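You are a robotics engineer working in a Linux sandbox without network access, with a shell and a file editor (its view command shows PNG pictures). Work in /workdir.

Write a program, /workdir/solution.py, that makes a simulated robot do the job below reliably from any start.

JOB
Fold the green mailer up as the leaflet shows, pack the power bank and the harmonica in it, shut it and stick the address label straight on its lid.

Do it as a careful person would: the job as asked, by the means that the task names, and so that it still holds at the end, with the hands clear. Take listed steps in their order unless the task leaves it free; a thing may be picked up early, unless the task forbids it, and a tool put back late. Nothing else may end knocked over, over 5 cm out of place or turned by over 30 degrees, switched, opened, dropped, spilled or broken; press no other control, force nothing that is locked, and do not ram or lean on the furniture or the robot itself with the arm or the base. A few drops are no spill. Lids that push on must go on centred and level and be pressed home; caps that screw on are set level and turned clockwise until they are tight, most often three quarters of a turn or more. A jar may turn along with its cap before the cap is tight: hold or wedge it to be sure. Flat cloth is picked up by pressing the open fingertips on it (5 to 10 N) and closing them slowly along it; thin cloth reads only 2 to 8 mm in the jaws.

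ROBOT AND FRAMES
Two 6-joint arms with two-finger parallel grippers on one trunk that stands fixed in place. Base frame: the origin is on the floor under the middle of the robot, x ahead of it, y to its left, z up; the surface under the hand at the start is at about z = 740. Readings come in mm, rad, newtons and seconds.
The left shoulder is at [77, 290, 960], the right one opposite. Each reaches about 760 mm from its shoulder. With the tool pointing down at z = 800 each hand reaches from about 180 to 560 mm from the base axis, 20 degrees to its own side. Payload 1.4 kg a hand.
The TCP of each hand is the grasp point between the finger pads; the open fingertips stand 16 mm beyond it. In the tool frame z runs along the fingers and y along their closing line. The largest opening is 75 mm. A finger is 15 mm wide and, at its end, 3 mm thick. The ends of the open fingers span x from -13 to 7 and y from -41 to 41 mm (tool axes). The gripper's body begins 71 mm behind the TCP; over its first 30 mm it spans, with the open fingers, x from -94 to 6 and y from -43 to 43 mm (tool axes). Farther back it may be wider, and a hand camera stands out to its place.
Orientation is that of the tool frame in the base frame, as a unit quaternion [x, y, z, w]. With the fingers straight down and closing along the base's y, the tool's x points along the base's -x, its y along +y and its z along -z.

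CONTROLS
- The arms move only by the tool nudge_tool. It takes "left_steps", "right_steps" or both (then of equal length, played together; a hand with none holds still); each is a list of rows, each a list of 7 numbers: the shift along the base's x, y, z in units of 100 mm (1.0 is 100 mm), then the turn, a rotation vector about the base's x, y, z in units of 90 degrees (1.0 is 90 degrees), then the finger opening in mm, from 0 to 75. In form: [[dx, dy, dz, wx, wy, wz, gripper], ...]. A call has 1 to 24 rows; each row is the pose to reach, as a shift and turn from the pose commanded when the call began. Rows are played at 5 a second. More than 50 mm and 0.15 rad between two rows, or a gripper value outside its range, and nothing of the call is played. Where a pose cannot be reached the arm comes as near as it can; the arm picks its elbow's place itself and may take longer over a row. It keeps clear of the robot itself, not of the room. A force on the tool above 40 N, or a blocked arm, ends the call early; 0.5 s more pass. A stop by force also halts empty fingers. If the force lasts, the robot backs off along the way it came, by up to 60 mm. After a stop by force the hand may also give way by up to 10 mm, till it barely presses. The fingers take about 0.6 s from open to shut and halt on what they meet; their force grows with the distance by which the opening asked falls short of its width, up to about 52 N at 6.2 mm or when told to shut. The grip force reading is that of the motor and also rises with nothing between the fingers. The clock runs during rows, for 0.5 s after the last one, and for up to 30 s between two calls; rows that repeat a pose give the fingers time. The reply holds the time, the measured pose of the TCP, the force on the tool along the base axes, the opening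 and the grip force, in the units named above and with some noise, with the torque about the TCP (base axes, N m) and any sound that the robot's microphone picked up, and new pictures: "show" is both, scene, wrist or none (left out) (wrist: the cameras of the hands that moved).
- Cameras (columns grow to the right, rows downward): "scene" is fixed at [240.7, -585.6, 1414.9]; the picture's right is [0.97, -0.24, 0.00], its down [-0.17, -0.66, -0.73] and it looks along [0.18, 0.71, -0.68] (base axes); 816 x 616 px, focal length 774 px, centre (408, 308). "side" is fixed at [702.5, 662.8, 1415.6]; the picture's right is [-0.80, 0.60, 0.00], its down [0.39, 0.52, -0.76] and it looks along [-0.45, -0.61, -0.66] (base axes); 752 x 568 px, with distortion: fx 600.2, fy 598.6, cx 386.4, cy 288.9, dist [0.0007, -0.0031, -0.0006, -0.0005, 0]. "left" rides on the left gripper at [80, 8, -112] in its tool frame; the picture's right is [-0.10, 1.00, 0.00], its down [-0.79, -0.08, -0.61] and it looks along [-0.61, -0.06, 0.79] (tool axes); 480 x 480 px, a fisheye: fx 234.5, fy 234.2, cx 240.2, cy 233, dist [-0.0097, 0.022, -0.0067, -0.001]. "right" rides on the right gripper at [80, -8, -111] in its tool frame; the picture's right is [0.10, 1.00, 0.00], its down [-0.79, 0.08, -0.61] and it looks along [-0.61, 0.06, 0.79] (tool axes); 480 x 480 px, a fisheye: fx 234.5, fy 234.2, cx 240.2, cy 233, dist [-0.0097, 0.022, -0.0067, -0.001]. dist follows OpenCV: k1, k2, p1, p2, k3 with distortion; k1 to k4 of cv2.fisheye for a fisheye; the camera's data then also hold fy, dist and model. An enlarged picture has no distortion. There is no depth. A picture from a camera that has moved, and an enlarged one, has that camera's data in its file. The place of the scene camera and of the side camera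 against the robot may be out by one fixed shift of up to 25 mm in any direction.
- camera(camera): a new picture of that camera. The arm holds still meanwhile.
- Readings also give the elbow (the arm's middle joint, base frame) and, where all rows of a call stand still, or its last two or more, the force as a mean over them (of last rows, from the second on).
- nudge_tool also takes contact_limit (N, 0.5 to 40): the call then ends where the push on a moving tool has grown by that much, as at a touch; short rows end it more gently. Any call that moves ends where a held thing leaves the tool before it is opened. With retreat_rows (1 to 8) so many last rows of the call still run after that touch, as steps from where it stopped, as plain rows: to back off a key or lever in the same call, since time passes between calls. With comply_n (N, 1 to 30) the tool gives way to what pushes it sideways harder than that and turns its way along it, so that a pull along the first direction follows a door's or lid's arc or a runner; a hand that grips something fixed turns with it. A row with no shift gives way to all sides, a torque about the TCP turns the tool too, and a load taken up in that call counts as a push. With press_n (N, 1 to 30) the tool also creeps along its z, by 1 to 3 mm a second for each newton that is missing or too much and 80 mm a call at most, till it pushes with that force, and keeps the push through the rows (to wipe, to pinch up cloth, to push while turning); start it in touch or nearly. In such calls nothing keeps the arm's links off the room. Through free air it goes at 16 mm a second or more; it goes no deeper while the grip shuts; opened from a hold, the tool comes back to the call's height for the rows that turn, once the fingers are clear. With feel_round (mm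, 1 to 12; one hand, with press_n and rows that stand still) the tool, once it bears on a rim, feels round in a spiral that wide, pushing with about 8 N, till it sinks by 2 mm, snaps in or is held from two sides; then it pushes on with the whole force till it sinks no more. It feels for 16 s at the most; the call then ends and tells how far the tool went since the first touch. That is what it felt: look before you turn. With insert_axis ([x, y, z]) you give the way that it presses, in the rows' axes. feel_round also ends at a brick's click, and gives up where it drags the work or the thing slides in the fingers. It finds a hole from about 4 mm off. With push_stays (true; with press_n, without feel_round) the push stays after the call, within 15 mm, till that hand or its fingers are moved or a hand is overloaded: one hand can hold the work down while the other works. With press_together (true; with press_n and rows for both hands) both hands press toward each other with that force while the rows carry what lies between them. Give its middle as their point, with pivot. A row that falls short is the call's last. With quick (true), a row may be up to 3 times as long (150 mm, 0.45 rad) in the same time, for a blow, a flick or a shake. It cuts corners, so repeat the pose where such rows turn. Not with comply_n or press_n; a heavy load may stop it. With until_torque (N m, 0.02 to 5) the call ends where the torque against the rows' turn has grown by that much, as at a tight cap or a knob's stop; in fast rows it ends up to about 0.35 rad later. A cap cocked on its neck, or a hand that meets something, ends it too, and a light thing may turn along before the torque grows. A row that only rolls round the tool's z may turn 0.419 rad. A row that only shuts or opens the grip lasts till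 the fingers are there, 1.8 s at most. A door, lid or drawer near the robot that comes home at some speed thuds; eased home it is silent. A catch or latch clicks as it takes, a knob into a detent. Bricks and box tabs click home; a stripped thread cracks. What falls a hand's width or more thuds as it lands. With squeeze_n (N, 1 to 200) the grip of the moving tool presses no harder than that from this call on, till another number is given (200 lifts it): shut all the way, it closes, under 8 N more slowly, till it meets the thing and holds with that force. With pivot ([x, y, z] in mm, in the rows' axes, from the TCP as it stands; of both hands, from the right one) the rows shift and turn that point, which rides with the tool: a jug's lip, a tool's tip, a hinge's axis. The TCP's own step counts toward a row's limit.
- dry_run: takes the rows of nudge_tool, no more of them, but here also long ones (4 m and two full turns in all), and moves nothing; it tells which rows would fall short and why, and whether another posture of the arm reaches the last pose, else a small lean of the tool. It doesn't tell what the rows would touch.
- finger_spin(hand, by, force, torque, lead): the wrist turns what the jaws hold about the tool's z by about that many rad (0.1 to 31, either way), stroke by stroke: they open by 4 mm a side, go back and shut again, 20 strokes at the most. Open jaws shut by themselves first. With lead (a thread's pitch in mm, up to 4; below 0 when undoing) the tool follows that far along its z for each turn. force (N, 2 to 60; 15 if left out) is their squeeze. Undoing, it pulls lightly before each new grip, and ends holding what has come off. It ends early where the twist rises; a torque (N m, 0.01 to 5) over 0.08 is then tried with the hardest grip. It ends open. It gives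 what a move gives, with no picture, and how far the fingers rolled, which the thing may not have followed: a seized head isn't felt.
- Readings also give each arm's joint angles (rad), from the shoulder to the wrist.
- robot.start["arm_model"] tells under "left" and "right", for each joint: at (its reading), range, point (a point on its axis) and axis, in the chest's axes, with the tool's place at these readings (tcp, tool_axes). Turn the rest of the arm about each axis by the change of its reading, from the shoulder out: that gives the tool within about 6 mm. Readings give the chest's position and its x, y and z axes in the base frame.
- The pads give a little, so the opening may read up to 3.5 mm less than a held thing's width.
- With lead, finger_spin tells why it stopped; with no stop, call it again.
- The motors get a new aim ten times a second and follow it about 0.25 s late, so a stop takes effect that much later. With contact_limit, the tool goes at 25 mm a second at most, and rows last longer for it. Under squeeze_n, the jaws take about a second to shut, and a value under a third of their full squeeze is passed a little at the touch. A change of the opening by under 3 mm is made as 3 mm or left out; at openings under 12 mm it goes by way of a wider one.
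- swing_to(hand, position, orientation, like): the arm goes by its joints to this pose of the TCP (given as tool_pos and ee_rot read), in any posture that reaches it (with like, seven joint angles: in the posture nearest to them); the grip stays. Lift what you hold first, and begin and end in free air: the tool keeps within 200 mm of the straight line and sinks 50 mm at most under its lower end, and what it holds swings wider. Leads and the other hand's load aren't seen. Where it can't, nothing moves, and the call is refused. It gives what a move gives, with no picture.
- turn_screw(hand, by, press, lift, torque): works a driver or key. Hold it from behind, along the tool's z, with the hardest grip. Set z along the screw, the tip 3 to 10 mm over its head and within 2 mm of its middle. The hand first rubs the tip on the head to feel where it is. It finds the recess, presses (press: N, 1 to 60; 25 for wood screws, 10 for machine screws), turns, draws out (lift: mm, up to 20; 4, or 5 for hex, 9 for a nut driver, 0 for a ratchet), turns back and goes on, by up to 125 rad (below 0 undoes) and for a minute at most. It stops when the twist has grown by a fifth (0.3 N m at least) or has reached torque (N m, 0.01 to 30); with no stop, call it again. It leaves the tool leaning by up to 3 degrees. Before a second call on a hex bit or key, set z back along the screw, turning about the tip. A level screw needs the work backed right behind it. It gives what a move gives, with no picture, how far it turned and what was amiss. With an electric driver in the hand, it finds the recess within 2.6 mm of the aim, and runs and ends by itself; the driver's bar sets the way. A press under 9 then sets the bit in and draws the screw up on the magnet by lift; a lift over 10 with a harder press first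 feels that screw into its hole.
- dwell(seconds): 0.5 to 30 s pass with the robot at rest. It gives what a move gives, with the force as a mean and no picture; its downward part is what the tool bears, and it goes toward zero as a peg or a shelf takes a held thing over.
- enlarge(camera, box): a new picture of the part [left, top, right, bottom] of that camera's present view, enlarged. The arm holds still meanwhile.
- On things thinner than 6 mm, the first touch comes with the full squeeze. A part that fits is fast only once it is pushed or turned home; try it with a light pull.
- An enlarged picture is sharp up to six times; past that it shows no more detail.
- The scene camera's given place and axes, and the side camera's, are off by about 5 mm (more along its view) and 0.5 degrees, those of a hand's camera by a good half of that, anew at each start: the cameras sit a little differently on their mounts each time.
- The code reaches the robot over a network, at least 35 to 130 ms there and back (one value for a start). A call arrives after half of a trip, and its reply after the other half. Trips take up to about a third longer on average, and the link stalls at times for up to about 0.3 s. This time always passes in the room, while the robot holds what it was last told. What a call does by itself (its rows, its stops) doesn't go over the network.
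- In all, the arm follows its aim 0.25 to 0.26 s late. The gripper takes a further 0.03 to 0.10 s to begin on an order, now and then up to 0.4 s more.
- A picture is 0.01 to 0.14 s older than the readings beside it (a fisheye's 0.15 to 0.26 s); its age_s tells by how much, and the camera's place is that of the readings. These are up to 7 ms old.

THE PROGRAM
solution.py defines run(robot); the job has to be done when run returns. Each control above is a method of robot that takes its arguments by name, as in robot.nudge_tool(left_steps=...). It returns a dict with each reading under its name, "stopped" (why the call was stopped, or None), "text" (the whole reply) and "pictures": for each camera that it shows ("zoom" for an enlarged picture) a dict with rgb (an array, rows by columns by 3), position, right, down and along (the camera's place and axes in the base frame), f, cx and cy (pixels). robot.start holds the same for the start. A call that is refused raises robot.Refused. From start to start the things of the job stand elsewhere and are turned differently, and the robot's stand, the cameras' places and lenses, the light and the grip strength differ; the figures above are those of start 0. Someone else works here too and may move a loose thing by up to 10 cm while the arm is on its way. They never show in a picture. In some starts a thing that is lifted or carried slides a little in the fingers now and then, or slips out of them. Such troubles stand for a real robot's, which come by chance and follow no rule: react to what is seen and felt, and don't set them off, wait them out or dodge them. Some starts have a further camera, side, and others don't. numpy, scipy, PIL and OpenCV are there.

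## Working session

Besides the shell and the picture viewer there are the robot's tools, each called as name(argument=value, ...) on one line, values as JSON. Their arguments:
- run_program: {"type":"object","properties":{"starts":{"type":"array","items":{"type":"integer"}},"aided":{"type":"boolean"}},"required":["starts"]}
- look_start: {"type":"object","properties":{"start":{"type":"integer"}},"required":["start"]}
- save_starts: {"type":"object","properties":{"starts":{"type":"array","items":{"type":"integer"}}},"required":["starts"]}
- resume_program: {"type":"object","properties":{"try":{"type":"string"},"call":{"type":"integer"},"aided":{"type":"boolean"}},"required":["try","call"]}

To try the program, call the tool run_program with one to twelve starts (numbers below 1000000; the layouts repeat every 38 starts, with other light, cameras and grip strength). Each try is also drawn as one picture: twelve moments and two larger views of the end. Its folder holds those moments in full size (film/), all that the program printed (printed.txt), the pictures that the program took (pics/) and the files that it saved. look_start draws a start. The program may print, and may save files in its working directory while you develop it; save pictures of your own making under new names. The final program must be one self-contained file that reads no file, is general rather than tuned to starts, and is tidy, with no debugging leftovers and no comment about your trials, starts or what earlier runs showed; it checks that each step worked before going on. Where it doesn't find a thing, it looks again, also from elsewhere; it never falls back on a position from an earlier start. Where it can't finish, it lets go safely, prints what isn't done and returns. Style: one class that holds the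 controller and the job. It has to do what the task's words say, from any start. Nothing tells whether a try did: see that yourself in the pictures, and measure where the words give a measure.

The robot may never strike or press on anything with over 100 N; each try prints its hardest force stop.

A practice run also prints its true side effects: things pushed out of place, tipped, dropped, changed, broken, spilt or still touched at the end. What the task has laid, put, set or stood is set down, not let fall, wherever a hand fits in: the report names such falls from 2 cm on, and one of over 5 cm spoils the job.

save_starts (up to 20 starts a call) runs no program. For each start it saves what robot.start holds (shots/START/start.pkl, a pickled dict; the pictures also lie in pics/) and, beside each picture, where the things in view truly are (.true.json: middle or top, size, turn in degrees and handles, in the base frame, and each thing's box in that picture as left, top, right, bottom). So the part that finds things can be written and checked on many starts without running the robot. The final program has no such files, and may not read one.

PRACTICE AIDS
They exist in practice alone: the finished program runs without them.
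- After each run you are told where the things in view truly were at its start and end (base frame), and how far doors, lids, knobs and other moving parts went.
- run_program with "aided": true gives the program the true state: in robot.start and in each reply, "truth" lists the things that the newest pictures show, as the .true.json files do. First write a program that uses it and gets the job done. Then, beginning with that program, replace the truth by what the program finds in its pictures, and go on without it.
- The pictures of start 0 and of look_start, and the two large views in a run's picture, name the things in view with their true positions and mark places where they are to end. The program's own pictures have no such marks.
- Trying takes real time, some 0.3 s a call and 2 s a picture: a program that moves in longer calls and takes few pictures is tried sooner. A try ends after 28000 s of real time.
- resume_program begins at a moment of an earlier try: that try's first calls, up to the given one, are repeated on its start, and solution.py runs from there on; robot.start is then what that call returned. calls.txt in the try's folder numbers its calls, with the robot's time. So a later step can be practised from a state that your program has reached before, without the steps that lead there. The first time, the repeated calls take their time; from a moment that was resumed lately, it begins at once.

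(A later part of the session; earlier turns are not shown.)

run_program(starts=[0,2,4,9,13,22,26,31,33,37], aided=true)

```text
start 0: the program ran to its end; ended at 960 s after 570 calls; force stops 2, the hardest at 47 N; side effects: none; picture: runs/063_start0/film.png
truly, at the start (base frame, mm): green mailer middle [317.0, -29.0, 741.0], turned -80.0 degrees; power bank middle [453.0, 216.0, 749.0], turned 151.0 degrees; green mailer inside top [321.0, -28.0, 743.0], turned -80.0 degrees; harmonica middle [330.0, 402.0, 749.0], turned 77.0 degrees; address label middle [443.0, -248.0, 815.0], turned -102.0 degrees; green mailer front wall middle [231.0, -44.0, 741.0], turned to 0.0 degrees (shut 90.0, open 0.0); green mailer left wall top middle [289.0, 134.0, 741.0], turned to 0.0 degrees (shut 90.0, open 0.0); green mailer left inner wall middle [284.0, 165.0, 741.0], turned to 0.0 degrees (shut 90.0, open 0.0); green mailer left outer wall middle [295.0, 102.0, 741.0], turned to -0.0 degrees (shut 90.0, open 0.0); green mailer left back ear middle [381.0, 110.0, 741.0], turned to 0.0 degrees (shut 90.0, open 0.0); green mailer right front ear middle [253.0, -168.0, 741.0], turned to -0.0 degrees (shut 90.0, open 0.0); green mailer right outer wall middle [340.0, -159.0, 741.0], turned to -0.0 degrees (shut 90.0, open 0.0); green mailer left front ear middle [210.0, 81.0, 741.0], turned to -0.0 degrees (shut 90.0, open 0.0); green mailer back wall middle [404.0, -14.0, 741.0], turned to -0.0 degrees (shut 90.0, open 0.0); green mailer right wall top middle [345.0, -191.0, 741.0], turned to 0.0 degrees (shut 90.0, open 0.0); green mailer right back ear middle [424.0, -138.0, 741.0], turned to 0.0 degrees (shut 90.0, open 0.0)
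truly, at the end (base frame, mm): green mailer middle [388.0, 138.0, 741.0], turned -105.0 degrees; power bank middle [449.0, 491.0, 749.0], turned -135.0 degrees; green mailer inside top [392.0, 137.0, 743.0], turned -105.0 degrees; harmonica middle [324.0, 493.0, 749.0], turned 45.0 degrees; address label middle [443.0, -248.0, 815.0], turned -102.0 degrees; green mailer right inner wall middle [342.0, -35.0, 777.0], turned to -1.5 degrees (shut 90.0, open 0.0); green mailer right wall top middle [347.0, -19.0, 749.0], turned to 55.2 degrees (shut 90.0, open 0.0); green mailer left lid wing middle [477.0, 232.0, 858.0], turned to -0.9 degrees (shut 90.0, open 0.0); green mailer left wall top middle [413.0, 235.0, 799.0], turned to 93.6 degrees (shut 90.0, open 0.0); green mailer right front ear middle [318.0, 34.0, 770.0], turned to 45.0 degrees (shut 90.0, open 0.0); green mailer left front ear middle [381.0, 244.0, 770.0], turned to 89.5 degrees (shut 90.0, open 0.0); green mailer left outer wall middle [414.0, 238.0, 771.0], turned to 89.5 degrees (shut 90.0, open 0.0); green mailer right outer wall middle [354.0, 10.0, 744.0], turned to 4.8 degrees (shut 90.0, open 0.0); green mailer right lid wing middle [419.0, 13.0, 858.0], turned to 1.3 degrees (shut 90.0, open 0.0); green mailer left inner wall middle [413.0, 232.0, 771.0], turned to 85.6 degrees (shut 90.0, open 0.0); green mailer left back ear middle [446.0, 227.0, 770.0], turned to 89.5 degrees (shut 90.0, open 0.0)
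truly, parts that move: green mailer front wall turns from 90 (shut) to 0 (open) degrees: 0 at the start, 0 to 155.9 on the way, 88.7 at the end; green mailer left wall top turns from 90 (shut) to 0 (open) degrees: 0 at the start, -0.3 to 99.4 on the way, 93.6 at the end; green mailer left inner wall turns from 90 (shut) to 0 (open) degrees: 0 at the start, 0 to 110.2 on the way, 85.6 at the end; green mailer left outer wall turns from 90 (shut) to 0 (open) degrees: -0 at the start, -4.8 to 90.4 on the way, 89.5 at the end; green mailer left back ear turns from 90 (shut) to 0 (open) degrees: 0 at the start, -50.2 to 165.5 on the way, 89.5 at the end; green mailer right front ear turns from 90 (shut) to 0 (open) degrees: -0 at the start, -61.6 to 151.8 on the way, 45 at the end; green mailer right outer wall turns from 90 (shut) to 0 (open) degrees: -0 at the start, -0 to 90.5 on the way, 4.8 at the end; green mailer left front ear turns from 90 (shut) to 0 (open) degrees: -0 at the start, -61.6 to 165.9 on the way, 89.5 at the end
Stopped: could not latch the right side. Not done: folding its sides, packing, shutting the lid, labelling.

start 2: the program ran to its end; ended at 371 s after 208 calls; force stops 0; side effects: none; picture: runs/063_start2/film.png
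truly, at the start (base frame, mm): green mailer middle [309.0, 52.0, 741.0], turned -125.0 degrees; power bank middle [516.0, 180.0, 749.0], turned 64.0 degrees; green mailer inside top [312.0, 50.0, 743.0], turned -125.0 degrees; harmonica middle [320.0, 253.0, 749.0], turned 163.0 degrees; address label middle [345.0, -424.0, 815.0], turned -111.0 degrees; green mailer right back ear middle [307.0, -101.0, 741.0], turned to 0.0 degrees (shut 90.0, open 0.0); green mailer right outer wall middle [233.0, -57.0, 741.0], turned to -0.0 degrees (shut 90.0, open 0.0); green mailer right lid wing middle [388.0, -142.0, 741.0], turned to 0.0 degrees (shut 90.0, open 0.0); green mailer back wall middle [381.0, 1.0, 741.0], turned to -0.0 degrees (shut 90.0, open 0.0); green mailer right wall top middle [214.0, -83.0, 741.0], turned to 0.0 degrees (shut 90.0, open 0.0); green mailer right inner wall middle [196.0, -109.0, 741.0], turned to 0.0 degrees (shut 90.0, open 0.0); green mailer lid middle [452.0, -48.0, 741.0], turned to -0.0 degrees (shut 90.0, open 0.0); green mailer right front ear middle [165.0, -2.0, 741.0], turned to -0.0 degrees (shut 90.0, open 0.0); green mailer front wall middle [237.0, 102.0, 741.0], turned to 0.0 degrees (shut 90.0, open 0.0); green mailer tuck flap middle [519.0, -96.0, 741.0], turned to -0.0 degrees (shut 90.0, open 0.0); green mailer left back ear middle [452.0, 106.0, 741.0], turned to 0.0 degrees (shut 90.0, open 0.0)
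truly, at the end (base frame, mm): green mailer middle [342.0, 4.0, 742.0], turned -94.0 degrees; power bank middle [528.0, 405.0, 749.0], turned 90.0 degrees; green mailer inside top [346.0, 4.0, 743.0], turned -94.0 degrees; harmonica middle [350.0, 442.0, 749.0], turned -135.0 degrees; address label middle [345.0, -424.0, 815.0], turned -111.0 degrees; green mailer left inner wall middle [356.0, 200.0, 742.0], turned to -0.0 degrees (shut 90.0, open 0.0); green mailer right inner wall middle [329.0, -192.0, 742.0], turned to -0.0 degrees (shut 90.0, open 0.0); green mailer left wall top middle [354.0, 169.0, 742.0], turned to -0.0 degrees (shut 90.0, open 0.0); green mailer right wall top middle [331.0, -160.0, 742.0], turned to -0.0 degrees (shut 90.0, open 0.0); green mailer left outer wall middle [352.0, 136.0, 742.0], turned to 0.0 degrees (shut 90.0, open 0.0); green mailer right outer wall middle [333.0, -128.0, 742.0], turned to 0.0 degrees (shut 90.0, open 0.0); green mailer left front ear middle [265.0, 136.0, 742.0], turned to 0.0 degrees (shut 90.0, open 0.0); green mailer right front ear middle [247.0, -116.0, 742.0], turned to 0.0 degrees (shut 90.0, open 0.0); green mailer left back ear middle [435.0, 123.0, 754.0], turned to 14.8 degrees (shut 90.0, open 0.0); green mailer right back ear middle [420.0, -128.0, 748.0], turned to 0.0 degrees (shut 90.0, open 0.0); label feeder middle [384.0, -439.0, 777.0], turned -111.0 degrees
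truly, parts that move: green mailer right back ear turns from 90 (shut) to 0 (open) degrees: 0 at the start, 0 to 0 on the way, 0 at the end; green mailer right outer wall turns from 90 (shut) to 0 (open) degrees: -0 at the start, -0 to -0 on the way, 0 at the end; green mailer right lid wing turns from 90 (shut) to 0 (open) degrees: 0 at the start, 0 to 0 on the way, 0 at the end; green mailer back wall turns from 90 (shut) to 0 (open) degrees: -0 at the start, -0 to 46.6 on the way, 13.5 at the end; green mailer right wall top turns from 90 (shut) to 0 (open) degrees: 0 at the start, 0 to 0 on the way, -0 at the end; green mailer right inner wall turns from 90 (shut) to 0 (open) degrees: 0 at the start, 0 to 0 on the way, -0 at the end; green mailer lid turns from 90 (shut) to 0 (open) degrees: -0 at the start, -1.7 to 5.2 on the way, -1.1 at the end; green mailer right front ear turns from 90 (shut) to 0 (open) degrees: -0 at the start, -0 to -0 on the way, 0 at the end
Stopped: could not raise the back wall. Not done: folding its front and back, folding its sides, packing, shutting the lid, labelling.

start 4: the program ran to its end; ended at 1421 s after 831 calls; force stops 0; side effects: none; picture: runs/063_start4/film.png
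truly, at the start (base frame, mm): green mailer middle [478.0, -136.0, 741.0], turned 128.0 degrees; power bank middle [363.0, 276.0, 749.0], turned -97.0 degrees; green mailer inside top [475.0, -138.0, 743.0], turned 128.0 degrees; harmonica middle [554.0, 236.0, 749.0], turned -10.0 degrees; address label middle [610.0, -425.0, 815.0], turned -59.0 degrees; green mailer lid middle [340.0, -242.0, 741.0], turned to -0.0 degrees (shut 90.0, open 0.0); green mailer back wall middle [408.0, -190.0, 741.0], turned to -0.0 degrees (shut 90.0, open 0.0); green mailer right lid wing middle [270.0, -153.0, 741.0], turned to 0.0 degrees (shut 90.0, open 0.0); green mailer tuck flap middle [275.0, -293.0, 741.0], turned to -0.0 degrees (shut 90.0, open 0.0); green mailer right back ear middle [333.0, -89.0, 741.0], turned to 0.0 degrees (shut 90.0, open 0.0); green mailer left lid wing middle [408.0, -333.0, 741.0], turned to 0.0 degrees (shut 90.0, open 0.0); green mailer right inner wall middle [358.0, 20.0, 741.0], turned to 0.0 degrees (shut 90.0, open 0.0); green mailer left back ear middle [487.0, -288.0, 741.0], turned to 0.0 degrees (shut 90.0, open 0.0); green mailer right wall top middle [377.0, -5.0, 741.0], turned to 0.0 degrees (shut 90.0, open 0.0); green mailer right outer wall middle [397.0, -31.0, 741.0], turned to -0.0 degrees (shut 90.0, open 0.0); green mailer right front ear middle [470.0, 17.0, 741.0], turned to -0.0 degrees (shut 90.0, open 0.0)
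truly, at the end (base frame, mm): green mailer middle [424.0, 6.0, 741.0], turned -71.0 degrees; power bank middle [405.0, 49.0, 752.0], turned -163.0 degrees; green mailer inside top [427.0, 7.0, 743.0], turned -71.0 degrees; harmonica middle [440.0, -30.0, 752.0], turned -26.0 degrees; address label middle [610.0, -425.0, 815.0], turned -59.0 degrees; green mailer left wall top middle [390.0, 100.0, 800.0], turned to 84.1 degrees (shut 90.0, open 0.0); green mailer left lid wing middle [391.0, 90.0, 815.0], turned to 94.0 degrees (shut 90.0, open 0.0); green mailer right lid wing middle [451.0, -81.0, 815.0], turned to 92.7 degrees (shut 90.0, open 0.0); green mailer right wall top middle [457.0, -89.0, 799.0], turned to 93.6 degrees (shut 90.0, open 0.0); green mailer left front ear middle [360.0, 89.0, 769.0], turned to 89.5 degrees (shut 90.0, open 0.0); green mailer left outer wall middle [389.0, 103.0, 771.0], turned to 89.6 degrees (shut 90.0, open 0.0); green mailer right outer wall middle [458.0, -92.0, 771.0], turned to 89.4 degrees (shut 90.0, open 0.0); green mailer right front ear middle [427.0, -100.0, 769.0], turned to 89.5 degrees (shut 90.0, open 0.0); green mailer left inner wall middle [392.0, 96.0, 772.0], turned to 95.2 degrees (shut 90.0, open 0.0); green mailer right inner wall middle [456.0, -85.0, 771.0], turned to 85.7 degrees (shut 90.0, open 0.0); green mailer left back ear middle [421.0, 111.0, 769.0], turned to 89.5 degrees (shut 90.0, open 0.0)
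truly, parts that move: green mailer lid turns from 90 (shut) to 0 (open) degrees: -0 at the start, -39.8 to 87.6 on the way, 54.6 at the end; green mailer back wall turns from 90 (shut) to 0 (open) degrees: -0 at the start, -0 to 156.3 on the way, 91.3 at the end; green mailer right lid wing turns from 90 (shut) to 0 (open) degrees: 0 at the start, 0 to 170.4 on the way, 92.7 at the end; green mailer tuck flap turns from 90 (shut) to 0 (open) degrees: -0 at the start, -0 to 125.2 on the way, 60.1 at the end; green mailer right back ear turns from 90 (shut) to 0 (open) degrees: 0 at the start, -71 to 0 on the way, -71 at the end; green mailer left lid wing turns from 90 (shut) to 0 (open) degrees: 0 at the start, -13.6 to 172 on the way, 94 at the end; green mailer right inner wall turns from 90 (shut) to 0 (open) degrees: 0 at the start, 0 to 107.8 on the way, 85.7 at the end; green mailer left back ear turns from 90 (shut) to 0 (open) degrees: 0 at the start, -57.4 to 163.9 on the way, 89.5 at the end
Stopped: could not shut the lid. Not done: shutting the lid, labelling.

start 9: the program ran to its end; ended at 90 s after 46 calls; force stops 1, the hardest at 40 N; side effects: left power bank is still touched; picture: runs/063_start9/film.png
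truly, at the start (base frame, mm): green mailer middle [386.0, -197.0, 741.0], turned -123.0 degrees; power bank middle [598.0, 241.0, 749.0], turned 38.0 degrees; green mailer inside top [389.0, -199.0, 743.0], turned -123.0 degrees; harmonica middle [328.0, 82.0, 749.0], turned -168.0 degrees; address label middle [475.0, -526.0, 815.0], turned -71.0 degrees; green mailer left front ear middle [383.0, -44.0, 741.0], turned to -0.0 degrees (shut 90.0, open 0.0); green mailer right outer wall middle [312.0, -307.0, 741.0], turned to -0.0 degrees (shut 90.0, open 0.0); green mailer right front ear middle [244.0, -254.0, 741.0], turned to -0.0 degrees (shut 90.0, open 0.0); green mailer right wall top middle [295.0, -334.0, 741.0], turned to 0.0 degrees (shut 90.0, open 0.0); green mailer front wall middle [312.0, -149.0, 741.0], turned to 0.0 degrees (shut 90.0, open 0.0); green mailer right inner wall middle [277.0, -361.0, 741.0], turned to 0.0 degrees (shut 90.0, open 0.0); green mailer right back ear middle [388.0, -350.0, 741.0], turned to 0.0 degrees (shut 90.0, open 0.0); green mailer left outer wall middle [459.0, -86.0, 741.0], turned to -0.0 degrees (shut 90.0, open 0.0); green mailer back wall middle [459.0, -246.0, 741.0], turned to -0.0 degrees (shut 90.0, open 0.0); green mailer left wall top middle [476.0, -59.0, 741.0], turned to 0.0 degrees (shut 90.0, open 0.0); green mailer left inner wall middle [494.0, -33.0, 741.0], turned to 0.0 degrees (shut 90.0, open 0.0)
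truly, at the end (base frame, mm): green mailer middle [386.0, -197.0, 741.0], turned -123.0 degrees; power bank middle [480.0, 16.0, 882.0], turned -48.0 degrees; green mailer inside top [389.0, -199.0, 743.0], turned -123.0 degrees; harmonica middle [328.0, 82.0, 749.0], turned -168.0 degrees; address label middle [475.0, -526.0, 815.0], turned -71.0 degrees; green mailer left inner wall middle [494.0, -33.0, 741.0], turned to 0.0 degrees (shut 90.0, open 0.0); green mailer left wall top middle [476.0, -59.0, 741.0], turned to 0.0 degrees (shut 90.0, open 0.0); green mailer right inner wall middle [277.0, -361.0, 741.0], turned to 0.0 degrees (shut 90.0, open 0.0); green mailer right wall top middle [295.0, -334.0, 741.0], turned to 0.0 degrees (shut 90.0, open 0.0); green mailer left outer wall middle [459.0, -86.0, 741.0], turned to -0.0 degrees (shut 90.0, open 0.0); green mailer left front ear middle [383.0, -44.0, 741.0], turned to -0.0 degrees (shut 90.0, open 0.0); green mailer right outer wall middle [312.0, -307.0, 741.0], turned to -0.0 degrees (shut 90.0, open 0.0); green mailer right front ear middle [244.0, -254.0, 741.0], turned to -0.0 degrees (shut 90.0, open 0.0); green mailer left back ear middle [527.0, -140.0, 741.0], turned to 0.0 degrees (shut 90.0, open 0.0); green mailer right back ear middle [388.0, -350.0, 741.0], turned to 0.0 degrees (shut 90.0, open 0.0); green mailer front wall middle [312.0, -149.0, 741.0], turned to 0.0 degrees (shut 90.0, open 0.0)
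truly, parts that move: green mailer left front ear turns from 90 (shut) to 0 (open) degrees: -0 at the start, -0 to -0 on the way, -0 at the end; green mailer right outer wall turns from 90 (shut) to 0 (open) degrees: -0 at the start, -0 to -0 on the way, -0 at the end; green mailer right front ear turns from 90 (shut) to 0 (open) degrees: -0 at the start, -0 to -0 on the way, -0 at the end; green mailer right wall top turns from 90 (shut) to 0 (open) degrees: 0 at the start, 0 to 0 on the way, 0 at the end; green mailer front wall turns from 90 (shut) to 0 (open) degrees: 0 at the start, 0 to 0 on the way, 0 at the end; green mailer right inner wall turns from 90 (shut) to 0 (open) degrees: 0 at the start, 0 to 0 on the way, 0 at the end; green mailer right back ear turns from 90 (shut) to 0 (open) degrees: 0 at the start, 0 to 0 on the way, 0 at the end; green mailer left outer wall turns from 90 (shut) to 0 (open) degrees: -0 at the start, -0 to -0 on the way, -0 at the end
Stopped: a hand met something. Not done: placing the flat mailer, folding its front and back, folding its sides, packing, shutting the lid, labelling.

start 13: the program ran to its end; ended at 254 s after 126 calls; force stops 0; side effects: none; picture: runs/063_start13/film.png
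truly, at the start (base frame, mm): green mailer middle [254.0, -54.0, 741.0], turned -103.0 degrees; power bank middle [398.0, 293.0, 749.0], turned -87.0 degrees; green mailer inside top [257.0, -55.0, 743.0], turned -103.0 degrees; harmonica middle [229.0, 221.0, 749.0], turned -140.0 degrees; address label middle [366.0, -397.0, 815.0], turned -73.0 degrees; green mailer left wall top middle [292.0, 106.0, 741.0], turned to 0.0 degrees (shut 90.0, open 0.0); green mailer back wall middle [339.0, -75.0, 741.0], turned to -0.0 degrees (shut 90.0, open 0.0); green mailer left inner wall middle [299.0, 137.0, 741.0], turned to 0.0 degrees (shut 90.0, open 0.0); green mailer left outer wall middle [284.0, 74.0, 741.0], turned to -0.0 degrees (shut 90.0, open 0.0); green mailer left back ear middle [367.0, 48.0, 741.0], turned to 0.0 degrees (shut 90.0, open 0.0); green mailer right back ear middle [309.0, -197.0, 741.0], turned to 0.0 degrees (shut 90.0, open 0.0); green mailer lid middle [423.0, -95.0, 741.0], turned to -0.0 degrees (shut 90.0, open 0.0); green mailer right outer wall middle [223.0, -183.0, 741.0], turned to -0.0 degrees (shut 90.0, open 0.0); green mailer right lid wing middle [398.0, -205.0, 741.0], turned to 0.0 degrees (shut 90.0, open 0.0); green mailer left front ear middle [199.0, 88.0, 741.0], turned to -0.0 degrees (shut 90.0, open 0.0); green mailer right wall top middle [215.0, -215.0, 741.0], turned to 0.0 degrees (shut 90.0, open 0.0)
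truly, at the end (base frame, mm): green mailer middle [315.0, -97.0, 742.0], turned -80.0 degrees; power bank middle [402.0, 430.0, 749.0], turned -135.0 degrees; green mailer inside top [319.0, -96.0, 743.0], turned -80.0 degrees; harmonica middle [329.0, 500.0, 749.0], turned -135.0 degrees; address label middle [366.0, -397.0, 815.0], turned -73.0 degrees; label feeder middle [405.0, -385.0, 777.0], turned -73.0 degrees; green mailer right inner wall middle [349.0, -291.0, 742.0], turned to -0.0 degrees (shut 90.0, open 0.0); green mailer left inner wall middle [281.0, 97.0, 742.0], turned to -0.0 degrees (shut 90.0, open 0.0); green mailer right wall top middle [343.0, -259.0, 742.0], turned to 0.1 degrees (shut 90.0, open 0.0); green mailer left wall top middle [287.0, 65.0, 742.0], turned to 0.2 degrees (shut 90.0, open 0.0); green mailer right outer wall middle [338.0, -227.0, 741.0], turned to -0.0 degrees (shut 90.0, open 0.0); green mailer left outer wall middle [292.0, 34.0, 742.0], turned to 0.0 degrees (shut 90.0, open 0.0); green mailer left front ear middle [208.0, 12.0, 742.0], turned to 0.0 degrees (shut 90.0, open 0.0); green mailer right front ear middle [251.0, -236.0, 742.0], turned to 0.0 degrees (shut 90.0, open 0.0); green mailer right back ear middle [422.0, -206.0, 742.0], turned to 0.0 degrees (shut 90.0, open 0.0); green mailer left back ear middle [379.0, 42.0, 742.0], turned to 0.0 degrees (shut 90.0, open 0.0)
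truly, parts that move: green mailer left wall top turns from 90 (shut) to 0 (open) degrees: 0 at the start, 0 to 0.2 on the way, 0.2 at the end; green mailer back wall turns from 90 (shut) to 0 (open) degrees: -0 at the start, -0 to -0 on the way, -0 at the end; green mailer left inner wall turns from 90 (shut) to 0 (open) degrees: 0 at the start, 0 to 0 on the way, -0 at the end; green mailer left outer wall turns from 90 (shut) to 0 (open) degrees: -0 at the start, -0 to -0 on the way, 0 at the end; green mailer left back ear turns from 90 (shut) to 0 (open) degrees: 0 at the start, 0 to 0 on the way, 0 at the end; green mailer right back ear turns from 90 (shut) to 0 (open) degrees: 0 at the start, 0 to 0 on the way, 0 at the end; green mailer lid turns from 90 (shut) to 0 (open) degrees: -0 at the start, -0 to -0 on the way, 0 at the end; green mailer right outer wall turns from 90 (shut) to 0 (open) degrees: -0 at the start, -0 to -0 on the way, -0 at the end
Stopped: the left hand cannot reach [ 342.0 -117.0  856.0]. Not done: placing the flat mailer, folding its front and back, folding its sides, packing, shutting the lid, labelling.

start 22: the program ran to its end; ended at 67 s after 32 calls; force stops 0; side effects: none; picture: runs/063_start22/film.png
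truly, at the start (base frame, mm): green mailer middle [433.0, -18.0, 741.0], turned -85.0 degrees; power bank middle [643.0, 251.0, 749.0], turned -94.0 degrees; green mailer inside top [437.0, -18.0, 743.0], turned -85.0 degrees; harmonica middle [398.0, 368.0, 749.0], turned 136.0 degrees; address label middle [523.0, -353.0, 815.0], turned -76.0 degrees; label feeder middle [562.0, -344.0, 777.0], turned -76.0 degrees; green mailer right inner wall middle [452.0, -214.0, 741.0], turned to 0.0 degrees (shut 90.0, open 0.0); green mailer right front ear middle [359.0, -152.0, 741.0], turned to -0.0 degrees (shut 90.0, open 0.0); green mailer right wall top middle [449.0, -182.0, 741.0], turned to 0.0 degrees (shut 90.0, open 0.0); green mailer left inner wall middle [415.0, 178.0, 741.0], turned to 0.0 degrees (shut 90.0, open 0.0); green mailer right outer wall middle [446.0, -150.0, 741.0], turned to -0.0 degrees (shut 90.0, open 0.0)
truly, at the end (base frame, mm): green mailer middle [433.0, -18.0, 741.0], turned -85.0 degrees; power bank middle [643.0, 251.0, 749.0], turned -94.0 degrees; green mailer inside top [437.0, -18.0, 743.0], turned -85.0 degrees; harmonica middle [398.0, 368.0, 749.0], turned 136.0 degrees; address label middle [523.0, -353.0, 815.0], turned -76.0 degrees; green mailer left inner wall middle [415.0, 178.0, 741.0], turned to 0.0 degrees (shut 90.0, open 0.0); green mailer right inner wall middle [452.0, -214.0, 741.0], turned to 0.0 degrees (shut 90.0, open 0.0); green mailer left wall top middle [418.0, 146.0, 741.0], turned to 0.0 degrees (shut 90.0, open 0.0); green mailer right wall top middle [449.0, -182.0, 741.0], turned to 0.0 degrees (shut 90.0, open 0.0); green mailer left outer wall middle [421.0, 114.0, 741.0], turned to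 -0.0 degrees (shut 90.0, open 0.0); green mailer left front ear middle [335.0, 99.0, 741.0], turned to -0.0 degrees (shut 90.0, open 0.0); green mailer right outer wall middle [446.0, -150.0, 741.0], turned to -0.0 degrees (shut 90.0, open 0.0); green mailer right front ear middle [359.0, -152.0, 741.0], turned to -0.0 degrees (shut 90.0, open 0.0); label feeder middle [562.0, -344.0, 777.0], turned -76.0 degrees; green mailer left back ear middle [508.0, 116.0, 741.0], turned to 0.0 degrees (shut 90.0, open 0.0); green mailer right back ear middle [532.0, -135.0, 741.0], turned to 0.0 degrees (shut 90.0, open 0.0)
truly, parts that move: green mailer right inner wall turns from 90 (shut) to 0 (open) degrees: 0 at the start, 0 to 0 on the way, 0 at the end; green mailer right front ear turns from 90 (shut) to 0 (open) degrees: -0 at the start, -0 to -0 on the way, -0 at the end; green mailer right wall top turns from 90 (shut) to 0 (open) degrees: 0 at the start, 0 to 0 on the way, 0 at the end; green mailer left inner wall turns from 90 (shut) to 0 (open) degrees: 0 at the start, 0 to 0 on the way, 0 at the end; green mailer right outer wall turns from 90 (shut) to 0 (open) degrees: -0 at the start, -0 to -0 on the way, -0 at the end; green mailer left wall top turns from 90 (shut) to 0 (open) degrees: 0 at the start, 0 to 0 on the way, 0 at the end; green mailer left front ear turns from 90 (shut) to 0 (open) degrees: -0 at the start, -0 to -0 on the way, -0 at the end; green mailer left outer wall turns from 90 (shut) to 0 (open) degrees: -0 at the start, -0 to -0 on the way, -0 at the end
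Stopped: the left hand cannot reach [603.0 266.0 867.0]. Not done: placing the flat mailer, folding its front and back, folding its sides, packing, shutting the lid, labelling.

start 26: the program ran to its end; ended at 325 s after 177 calls; force stops 0; side effects: none; picture: runs/063_start26/film.png
truly, at the start (base frame, mm): green mailer middle [397.0, 31.0, 741.0], turned -85.0 degrees; power bank middle [577.0, 229.0, 749.0], turned -164.0 degrees; green mailer inside top [401.0, 31.0, 743.0], turned -85.0 degrees; harmonica middle [337.0, 299.0, 749.0], turned 42.0 degrees; address label middle [488.0, -223.0, 815.0], turned -106.0 degrees; green mailer left wall top middle [383.0, 195.0, 741.0], turned to 0.0 degrees (shut 90.0, open 0.0); green mailer left inner wall middle [380.0, 227.0, 741.0], turned to 0.0 degrees (shut 90.0, open 0.0); green mailer left front ear middle [300.0, 149.0, 741.0], turned to -0.0 degrees (shut 90.0, open 0.0); green mailer left outer wall middle [385.0, 163.0, 741.0], turned to -0.0 degrees (shut 90.0, open 0.0); green mailer left back ear middle [472.0, 164.0, 741.0], turned to 0.0 degrees (shut 90.0, open 0.0); green mailer front wall middle [309.0, 23.0, 741.0], turned to 0.0 degrees (shut 90.0, open 0.0); green mailer back wall middle [485.0, 38.0, 741.0], turned to -0.0 degrees (shut 90.0, open 0.0); green mailer left lid wing middle [562.0, 159.0, 741.0], turned to 0.0 degrees (shut 90.0, open 0.0); green mailer lid middle [571.0, 46.0, 741.0], turned to -0.0 degrees (shut 90.0, open 0.0); green mailer right front ear middle [322.0, -102.0, 741.0], turned to -0.0 degrees (shut 90.0, open 0.0); green mailer right outer wall middle [408.0, -101.0, 741.0], turned to -0.0 degrees (shut 90.0, open 0.0)
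truly, at the end (base frame, mm): green mailer middle [359.0, 38.0, 742.0], turned -89.0 degrees; power bank middle [501.0, 479.0, 749.0], turned -135.0 degrees; green mailer inside top [363.0, 38.0, 743.0], turned -89.0 degrees; harmonica middle [346.0, 478.0, 749.0], turned 45.0 degrees; address label middle [488.0, -223.0, 815.0], turned -106.0 degrees; green mailer left inner wall middle [357.0, 234.0, 742.0], turned to -0.0 degrees (shut 90.0, open 0.0); green mailer right inner wall middle [361.0, -159.0, 742.0], turned to -0.0 degrees (shut 90.0, open 0.0); green mailer left wall top middle [357.0, 203.0, 742.0], turned to 0.1 degrees (shut 90.0, open 0.0); green mailer right wall top middle [361.0, -127.0, 742.0], turned to 0.2 degrees (shut 90.0, open 0.0); green mailer left outer wall middle [357.0, 170.0, 742.0], turned to 0.0 degrees (shut 90.0, open 0.0); green mailer left front ear middle [271.0, 163.0, 742.0], turned to 0.0 degrees (shut 90.0, open 0.0); green mailer right outer wall middle [361.0, -95.0, 742.0], turned to 0.0 degrees (shut 90.0, open 0.0); green mailer right front ear middle [274.0, -89.0, 742.0], turned to 0.0 degrees (shut 90.0, open 0.0); green mailer left back ear middle [436.0, 163.0, 763.0], turned to 17.7 degrees (shut 90.0, open 0.0); green mailer right back ear middle [443.0, -87.0, 756.0], turned to 0.0 degrees (shut 90.0, open 0.0); green mailer left lid wing middle [510.0, 151.0, 811.0], turned to 22.7 degrees (shut 90.0, open 0.0)
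truly, parts that move: green mailer left wall top turns from 90 (shut) to 0 (open) degrees: 0 at the start, 0 to 0.1 on the way, 0.1 at the end; green mailer left inner wall turns from 90 (shut) to 0 (open) degrees: 0 at the start, 0 to 0 on the way, -0 at the end; green mailer left front ear turns from 90 (shut) to 0 (open) degrees: -0 at the start, -0 to -0 on the way, 0 at the end; green mailer left outer wall turns from 90 (shut) to 0 (open) degrees: -0 at the start, -0 to -0 on the way, 0 at the end; green mailer left back ear turns from 90 (shut) to 0 (open) degrees: 0 at the start, 0 to 39.8 on the way, 17.7 at the end; green mailer front wall turns from 90 (shut) to 0 (open) degrees: 0 at the start, 0 to 0 on the way, 0 at the end; green mailer back wall turns from 90 (shut) to 0 (open) degrees: -0 at the start, -0 to 83.4 on the way, 32.6 at the end; green mailer left lid wing turns from 90 (shut) to 0 (open) degrees: 0 at the start, -1.7 to 48.8 on the way, 22.7 at the end
Stopped: could not raise the back wall. Not done: folding its front and back, folding its sides, packing, shutting the lid, labelling.

start 31: the program ran to its end; ended at 222 s after 111 calls; force stops 0; side effects: none; picture: runs/063_start31/film.png
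truly, at the start (base frame, mm): green mailer middle [265.0, -140.0, 741.0], turned -74.0 degrees; power bank middle [283.0, 203.0, 749.0], turned -51.0 degrees; green mailer inside top [268.0, -139.0, 743.0], turned -74.0 degrees; harmonica middle [385.0, 143.0, 749.0], turned -121.0 degrees; address label middle [286.0, -507.0, 815.0], turned -55.0 degrees; green mailer left back ear middle [314.0, 5.0, 741.0], turned to 0.0 degrees (shut 90.0, open 0.0); green mailer left wall top middle [220.0, 19.0, 741.0], turned to 0.0 degrees (shut 90.0, open 0.0); green mailer left inner wall middle [212.0, 50.0, 741.0], turned to 0.0 degrees (shut 90.0, open 0.0); green mailer left outer wall middle [229.0, -12.0, 741.0], turned to -0.0 degrees (shut 90.0, open 0.0); green mailer right outer wall middle [300.0, -267.0, 741.0], turned to -0.0 degrees (shut 90.0, open 0.0); green mailer right wall top middle [309.0, -299.0, 741.0], turned to 0.0 degrees (shut 90.0, open 0.0); green mailer left lid wing middle [403.0, 17.0, 741.0], turned to 0.0 degrees (shut 90.0, open 0.0); green mailer right inner wall middle [318.0, -329.0, 741.0], turned to 0.0 degrees (shut 90.0, open 0.0); green mailer right front ear middle [215.0, -285.0, 741.0], turned to -0.0 degrees (shut 90.0, open 0.0); green mailer right back ear middle [382.0, -238.0, 741.0], turned to 0.0 degrees (shut 90.0, open 0.0); green mailer left front ear middle [147.0, -42.0, 741.0], turned to -0.0 degrees (shut 90.0, open 0.0)
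truly, at the end (base frame, mm): green mailer middle [323.0, -75.0, 742.0], turned -87.0 degrees; power bank middle [325.0, 430.0, 749.0], turned 45.0 degrees; green mailer inside top [327.0, -75.0, 743.0], turned -87.0 degrees; harmonica middle [513.0, 410.0, 749.0], turned -135.0 degrees; address label middle [286.0, -507.0, 815.0], turned -55.0 degrees; green mailer right inner wall middle [335.0, -271.0, 742.0], turned to 0.0 degrees (shut 90.0, open 0.0); green mailer left inner wall middle [312.0, 121.0, 742.0], turned to 0.0 degrees (shut 90.0, open 0.0); green mailer right wall top middle [333.0, -240.0, 742.0], turned to -0.0 degrees (shut 90.0, open 0.0); green mailer left wall top middle [314.0, 90.0, 742.0], turned to -0.0 degrees (shut 90.0, open 0.0); green mailer right outer wall middle [331.0, -207.0, 742.0], turned to -0.0 degrees (shut 90.0, open 0.0); green mailer right front ear middle [244.0, -206.0, 742.0], turned to 0.0 degrees (shut 90.0, open 0.0); green mailer left outer wall middle [316.0, 57.0, 742.0], turned to 0.0 degrees (shut 90.0, open 0.0); green mailer left front ear middle [230.0, 46.0, 742.0], turned to 0.0 degrees (shut 90.0, open 0.0); label feeder middle [320.0, -484.0, 777.0], turned -55.0 degrees; green mailer right back ear middle [417.0, -196.0, 742.0], turned to 0.0 degrees (shut 90.0, open 0.0); green mailer left back ear middle [403.0, 56.0, 742.0], turned to 0.0 degrees (shut 90.0, open 0.0)
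truly, parts that move: green mailer left back ear turns from 90 (shut) to 0 (open) degrees: 0 at the start, 0 to 0 on the way, 0 at the end; green mailer left wall top turns from 90 (shut) to 0 (open) degrees: 0 at the start, 0 to 0.1 on the way, -0 at the end; green mailer left inner wall turns from 90 (shut) to 0 (open) degrees: 0 at the start, 0 to 0 on the way, 0 at the end; green mailer left outer wall turns from 90 (shut) to 0 (open) degrees: -0 at the start, -0 to -0 on the way, 0 at the end; green mailer right outer wall turns from 90 (shut) to 0 (open) degrees: -0 at the start, -0 to -0 on the way, -0 at the end; green mailer right wall top turns from 90 (shut) to 0 (open) degrees: 0 at the start, 0 to 0.1 on the way, -0 at the end; green mailer left lid wing turns from 90 (shut) to 0 (open) degrees: 0 at the start, 0 to 0 on the way, 0 at the end; green mailer right inner wall turns from 90 (shut) to 0 (open) degrees: 0 at the start, 0 to 0 on the way, 0 at the end
Stopped: the left hand cannot reach [ 343.0 -105.0  863.0]. Not done: placing the flat mailer, folding its front and back, folding its sides, packing, shutting the lid, labelling.

start 33: the program ran to its end; ended at 1400 s after 813 calls; force stops 1, the hardest at 40 N; side effects: none; picture: runs/063_start33/film.png
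truly, at the start (base frame, mm): green mailer middle [351.0, -100.0, 741.0], turned 44.0 degrees; power bank middle [304.0, 258.0, 749.0], turned 159.0 degrees; green mailer inside top [349.0, -97.0, 743.0], turned 44.0 degrees; harmonica middle [543.0, 142.0, 749.0], turned 65.0 degrees; address label middle [524.0, -374.0, 815.0], turned -64.0 degrees; green mailer right lid wing middle [312.0, 105.0, 741.0], turned to 0.0 degrees (shut 90.0, open 0.0); green mailer right back ear middle [383.0, 49.0, 741.0], turned to 0.0 degrees (shut 90.0, open 0.0); green mailer lid middle [231.0, 26.0, 741.0], turned to -0.0 degrees (shut 90.0, open 0.0); green mailer back wall middle [290.0, -36.0, 741.0], turned to -0.0 degrees (shut 90.0, open 0.0); green mailer left outer wall middle [255.0, -192.0, 741.0], turned to -0.0 degrees (shut 90.0, open 0.0); green mailer tuck flap middle [174.0, 86.0, 741.0], turned to -0.0 degrees (shut 90.0, open 0.0); green mailer left back ear middle [200.0, -124.0, 741.0], turned to 0.0 degrees (shut 90.0, open 0.0); green mailer left wall top middle [232.0, -214.0, 741.0], turned to 0.0 degrees (shut 90.0, open 0.0); green mailer right outer wall middle [447.0, -9.0, 741.0], turned to -0.0 degrees (shut 90.0, open 0.0); green mailer front wall middle [412.0, -164.0, 741.0], turned to 0.0 degrees (shut 90.0, open 0.0); green mailer right wall top middle [471.0, 14.0, 741.0], turned to 0.0 degrees (shut 90.0, open 0.0)
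truly, at the end (base frame, mm): green mailer middle [406.0, 41.0, 741.0], turned -61.0 degrees; power bank middle [383.0, 78.0, 752.0], turned -153.0 degrees; green mailer inside top [410.0, 43.0, 743.0], turned -61.0 degrees; harmonica middle [419.0, 9.0, 752.0], turned -17.0 degrees; address label middle [409.0, 20.0, 799.0], turned -62.0 degrees; green mailer left wall top middle [358.0, 129.0, 800.0], turned to 80.4 degrees (shut 90.0, open 0.0); green mailer right wall top middle [454.0, -47.0, 799.0], turned to 93.5 degrees (shut 90.0, open 0.0); green mailer left front ear middle [329.0, 113.0, 769.0], turned to 89.5 degrees (shut 90.0, open 0.0); green mailer left outer wall middle [357.0, 132.0, 771.0], turned to 89.6 degrees (shut 90.0, open 0.0); green mailer left inner wall middle [360.0, 125.0, 772.0], turned to 98.8 degrees (shut 90.0, open 0.0); green mailer right outer wall middle [456.0, -50.0, 771.0], turned to 89.5 degrees (shut 90.0, open 0.0); green mailer left lid wing middle [363.0, 120.0, 776.0], turned to 94.1 degrees (shut 90.0, open 0.0); green mailer right inner wall middle [452.0, -44.0, 771.0], turned to 85.8 degrees (shut 90.0, open 0.0); green mailer right lid wing middle [450.0, -39.0, 776.0], turned to 94.4 degrees (shut 90.0, open 0.0); green mailer left back ear middle [387.0, 144.0, 769.0], turned to 89.5 degrees (shut 90.0, open 0.0); green mailer right back ear middle [483.0, -32.0, 769.0], turned to 89.5 degrees (shut 90.0, open 0.0)
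truly, parts that move: green mailer right lid wing turns from 90 (shut) to 0 (open) degrees: 0 at the start, -0.3 to 172 on the way, 94.4 at the end; green mailer right back ear turns from 90 (shut) to 0 (open) degrees: 0 at the start, -42.8 to 161.5 on the way, 89.5 at the end; green mailer lid turns from 90 (shut) to 0 (open) degrees: -0 at the start, -40 to 91.5 on the way, 91.3 at the end; green mailer back wall turns from 90 (shut) to 0 (open) degrees: -0 at the start, -0 to 152.1 on the way, 91 at the end; green mailer left outer wall turns from 90 (shut) to 0 (open) degrees: -0 at the start, -6.4 to 90.4 on the way, 89.6 at the end; green mailer tuck flap turns from 90 (shut) to 0 (open) degrees: -0 at the start, -0 to 123.1 on the way, 88.3 at the end; green mailer left back ear turns from 90 (shut) to 0 (open) degrees: 0 at the start, -42.9 to 169.6 on the way, 89.5 at the end; green mailer left wall top turns from 90 (shut) to 0 (open) degrees: 0 at the start, -0.2 to 99.5 on the way, 80.4 at the end
The mailer is folded, packed, shut and labelled.

start 37: the program ran to its end; ended at 1320 s after 773 calls; force stops 0; side effects: none; picture: runs/063_start37/film.png
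truly, at the start (base frame, mm): green mailer middle [288.0, 16.0, 741.0], turned -55.0 degrees; power bank middle [372.0, 354.0, 749.0], turned 135.0 degrees; green mailer inside top [291.0, 19.0, 743.0], turned -55.0 degrees; harmonica middle [275.0, 236.0, 749.0], turned 169.0 degrees; address label middle [517.0, -400.0, 815.0], turned -107.0 degrees; green mailer left lid wing middle [365.0, 210.0, 741.0], turned to 0.0 degrees (shut 90.0, open 0.0); green mailer left back ear middle [285.0, 169.0, 741.0], turned to 0.0 degrees (shut 90.0, open 0.0); green mailer lid middle [430.0, 117.0, 741.0], turned to -0.0 degrees (shut 90.0, open 0.0); green mailer back wall middle [359.0, 67.0, 741.0], turned to -0.0 degrees (shut 90.0, open 0.0); green mailer front wall middle [216.0, -34.0, 741.0], turned to 0.0 degrees (shut 90.0, open 0.0); green mailer tuck flap middle [497.0, 165.0, 741.0], turned to -0.0 degrees (shut 90.0, open 0.0); green mailer right front ear middle [290.0, -137.0, 741.0], turned to -0.0 degrees (shut 90.0, open 0.0); green mailer left outer wall middle [211.0, 124.0, 741.0], turned to -0.0 degrees (shut 90.0, open 0.0); green mailer right outer wall middle [364.0, -92.0, 741.0], turned to -0.0 degrees (shut 90.0, open 0.0); green mailer left wall top middle [192.0, 151.0, 741.0], turned to 0.0 degrees (shut 90.0, open 0.0); green mailer right wall top middle [383.0, -118.0, 741.0], turned to 0.0 degrees (shut 90.0, open 0.0)
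truly, at the end (base frame, mm): green mailer middle [377.0, 6.0, 741.0], turned -86.0 degrees; power bank middle [372.0, 54.0, 752.0], turned -176.0 degrees; harmonica middle [376.0, -27.0, 752.0], turned 139.0 degrees; address label middle [372.0, -15.0, 799.0], turned -85.0 degrees; green mailer right wall top middle [384.0, -94.0, 799.0], turned to 93.5 degrees (shut 90.0, open 0.0); green mailer left wall top middle [370.0, 106.0, 799.0], turned to 93.2 degrees (shut 90.0, open 0.0); green mailer right front ear middle [351.0, -96.0, 769.0], turned to 89.5 degrees (shut 90.0, open 0.0); green mailer right outer wall middle [384.0, -97.0, 771.0], turned to 89.5 degrees (shut 90.0, open 0.0); green mailer left outer wall middle [369.0, 109.0, 771.0], turned to 89.5 degrees (shut 90.0, open 0.0); green mailer right inner wall middle [384.0, -90.0, 771.0], turned to 85.8 degrees (shut 90.0, open 0.0); green mailer left inner wall middle [370.0, 102.0, 771.0], turned to 86.1 degrees (shut 90.0, open 0.0); green mailer right lid wing middle [384.0, -85.0, 776.0], turned to 92.0 degrees (shut 90.0, open 0.0); green mailer left lid wing middle [371.0, 96.0, 776.0], turned to 93.9 degrees (shut 90.0, open 0.0); green mailer left back ear middle [402.0, 108.0, 769.0], turned to 89.5 degrees (shut 90.0, open 0.0); green mailer lid middle [378.0, 6.0, 797.0], turned to 91.4 degrees (shut 90.0, open 0.0); green mailer front wall middle [318.0, 2.0, 770.0], turned to 89.4 degrees (shut 90.0, open 0.0)
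truly, parts that move: green mailer left lid wing turns from 90 (shut) to 0 (open) degrees: 0 at the start, -10.5 to 164.1 on the way, 93.9 at the end; green mailer left back ear turns from 90 (shut) to 0 (open) degrees: 0 at the start, -47.6 to 162.8 on the way, 89.5 at the end; green mailer lid turns from 90 (shut) to 0 (open) degrees: -0 at the start, -43.2 to 91.5 on the way, 91.4 at the end; green mailer back wall turns from 90 (shut) to 0 (open) degrees: -0 at the start, -0 to 153.4 on the way, 90.9 at the end; green mailer front wall turns from 90 (shut) to 0 (open) degrees: 0 at the start, 0 to 155.2 on the way, 89.4 at the end; green mailer tuck flap turns from 90 (shut) to 0 (open) degrees: -0 at the start, -0 to 126.4 on the way, 88.1 at the end; green mailer right front ear turns from 90 (shut) to 0 (open) degrees: -0 at the start, -59.6 to 169.4 on the way, 89.5 at the end; green mailer left outer wall turns from 90 (shut) to 0 (open) degrees: -0 at the start, -4.6 to 90.4 on the way, 89.5 at the end
The mailer is folded, packed, shut and labelled.
```

```bash
cd /workdir; for s in 33 37 4 0; do echo "== $s"; grep -E "STEP|TROUBLE|NOTE" runs/063_start$s/log.txt | awk '{k=$0; sub(/^#[0-9]+ t[0-9]+ /,"",k); c[k]++; if(c[k]>1||$3!="STEP")print}' | cut -c1-200; done; cat runs/063_start9/log.txt | cut -c1-220
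```

```text
== 33
#463 t838 NOTE ['stopped in row 2 (left hand): the held thing left the tool; the commanded pose is now the measured one']
#465 t839 NOTE ['stopped in row 2 (right hand): the force on the tool passed its limit at 40 N (the readings are from after the stop); the commande']
#465 t839 TROUBLE a hand met something
#515 t916 NOTE ['stopped in row 2 (right hand): the held thing left the tool; the commanded pose is now the measured one']
#700 t1220 NOTE ['right hand out of reach, approached as far as the arm can: row 8 (row 8: the arm would meet the other arm; short by 24.0 mm and 0.']
#721 t1252 NOTE ['right hand out of reach, approached as far as the arm can: row 9 (row 9: the arm would meet the other arm; short by 16.0 mm and 0.']
== 37
#191 t352 STEP raise the back wall
#201 t372 STEP raise the back wall
#451 t794 NOTE ['stopped in row 2 (left hand): the held thing left the tool; the commanded pose is now the measured one']
== 4
#486 t880 NOTE ['stopped in row 4 (left hand): the held thing left the tool; the commanded pose is now the measured one']
#549 t974 NOTE ['stopped in row 2 (right hand): the held thing left the tool; the commanded pose is now the measured one']
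#665 t1158 STEP fold the right wing
#753 t1304 STEP shut the lid
#787 t1355 STEP shut the lid
== 0
#160 t283 STEP raise the back wall
#170 t302 STEP raise the back wall
#193 t348 NOTE ['stopped in row 3 (right hand): the held thing left the tool; the commanded pose is now the measured one']
#410 t708 NOTE ['stopped in row 2 (left hand): the held thing left the tool; the commanded pose is now the measured one']
#469 t798 NOTE ['stopped in row 1 (right hand): the force on the tool passed its limit at 47 N (the readings are from after the stop); the commande']
#469 t798 TROUBLE a hand met something
#481 t814 STEP latch the right side
#507 t858 NOTE ["right hand out of reach, approached as far as the arm can: row 2 (row 2: the arm would meet the robot's body; short by 12.0 mm and", 'stopped in row 3 (right hand): the force on the t
#507 t858 TROUBLE a hand met something
#519 t875 STEP latch the right side
#557 t940 NOTE ["right hand out of reach, approached as far as the arm can: row 6 (row 6: the arm would meet the robot's body; short by 15.0 mm and"]
#558 t941 NOTE ["right hand out of reach, approached as far as the arm can: row 1 (row 1: the arm would meet the robot's body; short by 30.0 mm and"]
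  blank True err [0.0 0.0 0.0]
  blank False err [0.0 0.0 0.0]
  blank False err [0.0 0.0 0.0]
  blank True err [-0.0 -0.0  0.0]
  blank False err [-0.0 -0.0  0.0]
  blank True err [-0.0 -0.0  0.0]
  blank True err [-0.0 -0.0 -0.0]
#22 t45 leaflet 0.75 [732.0 176.0 -88.0]
#22 t45 label 0.83 [ 480.0 -532.0  -70.0]
#22 t45 power bank 0.71 [596.0 244.0  42.0]
#22 t45 harmonica 0.76 [328.0  84.0  12.0]
#22 t45 plan left [400.0   0.0 -90.0] [345.0   0.0 -90.0] [395.0   0.0 -90.0] [395.0   0.0 -90.0] [390.0   0.0 -90.0] [np.float64(0.0), np.float64(0.1181640625), np.float64(0.0009765625), np.float64(0.0), np.float64(0.00
#22 t45 route (0, 0) 33.5 0 0.78
#24 t56 power bank 0.87 [-0.8 -0.7 -0.9 -0.6  0.7  0.4  0.7  0.5]
  sight power bank 3.9 [-1.4  4.0  0.3]
#29 t61 power bank 0.8 [-0.7 -0.6 -0.6 -0.7  0.2  0.1  0.2  0.0]
  sight power bank 1.9 [-0.0  5.3  0.4]
#32 gripped 45.5 err [-0.9 -4.5 -9.8] {}
#32 t66 aside power bank [532.0 400.0  45.0]
#35 laid 45.5 err [-1.5 -2.1  2.1] {}
#36 t73 NOTE ['stopped in row 2 (left hand): the force on the tool passed its limit at 40 N (the readings are from after the stop); the commanded']
#46 t90 NOTE ["right hand out of reach, approached as far as the arm can: row 7 (row 7: the arm would meet the robot's body; short by 19.0 mm and"]
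END 46 90.0
```

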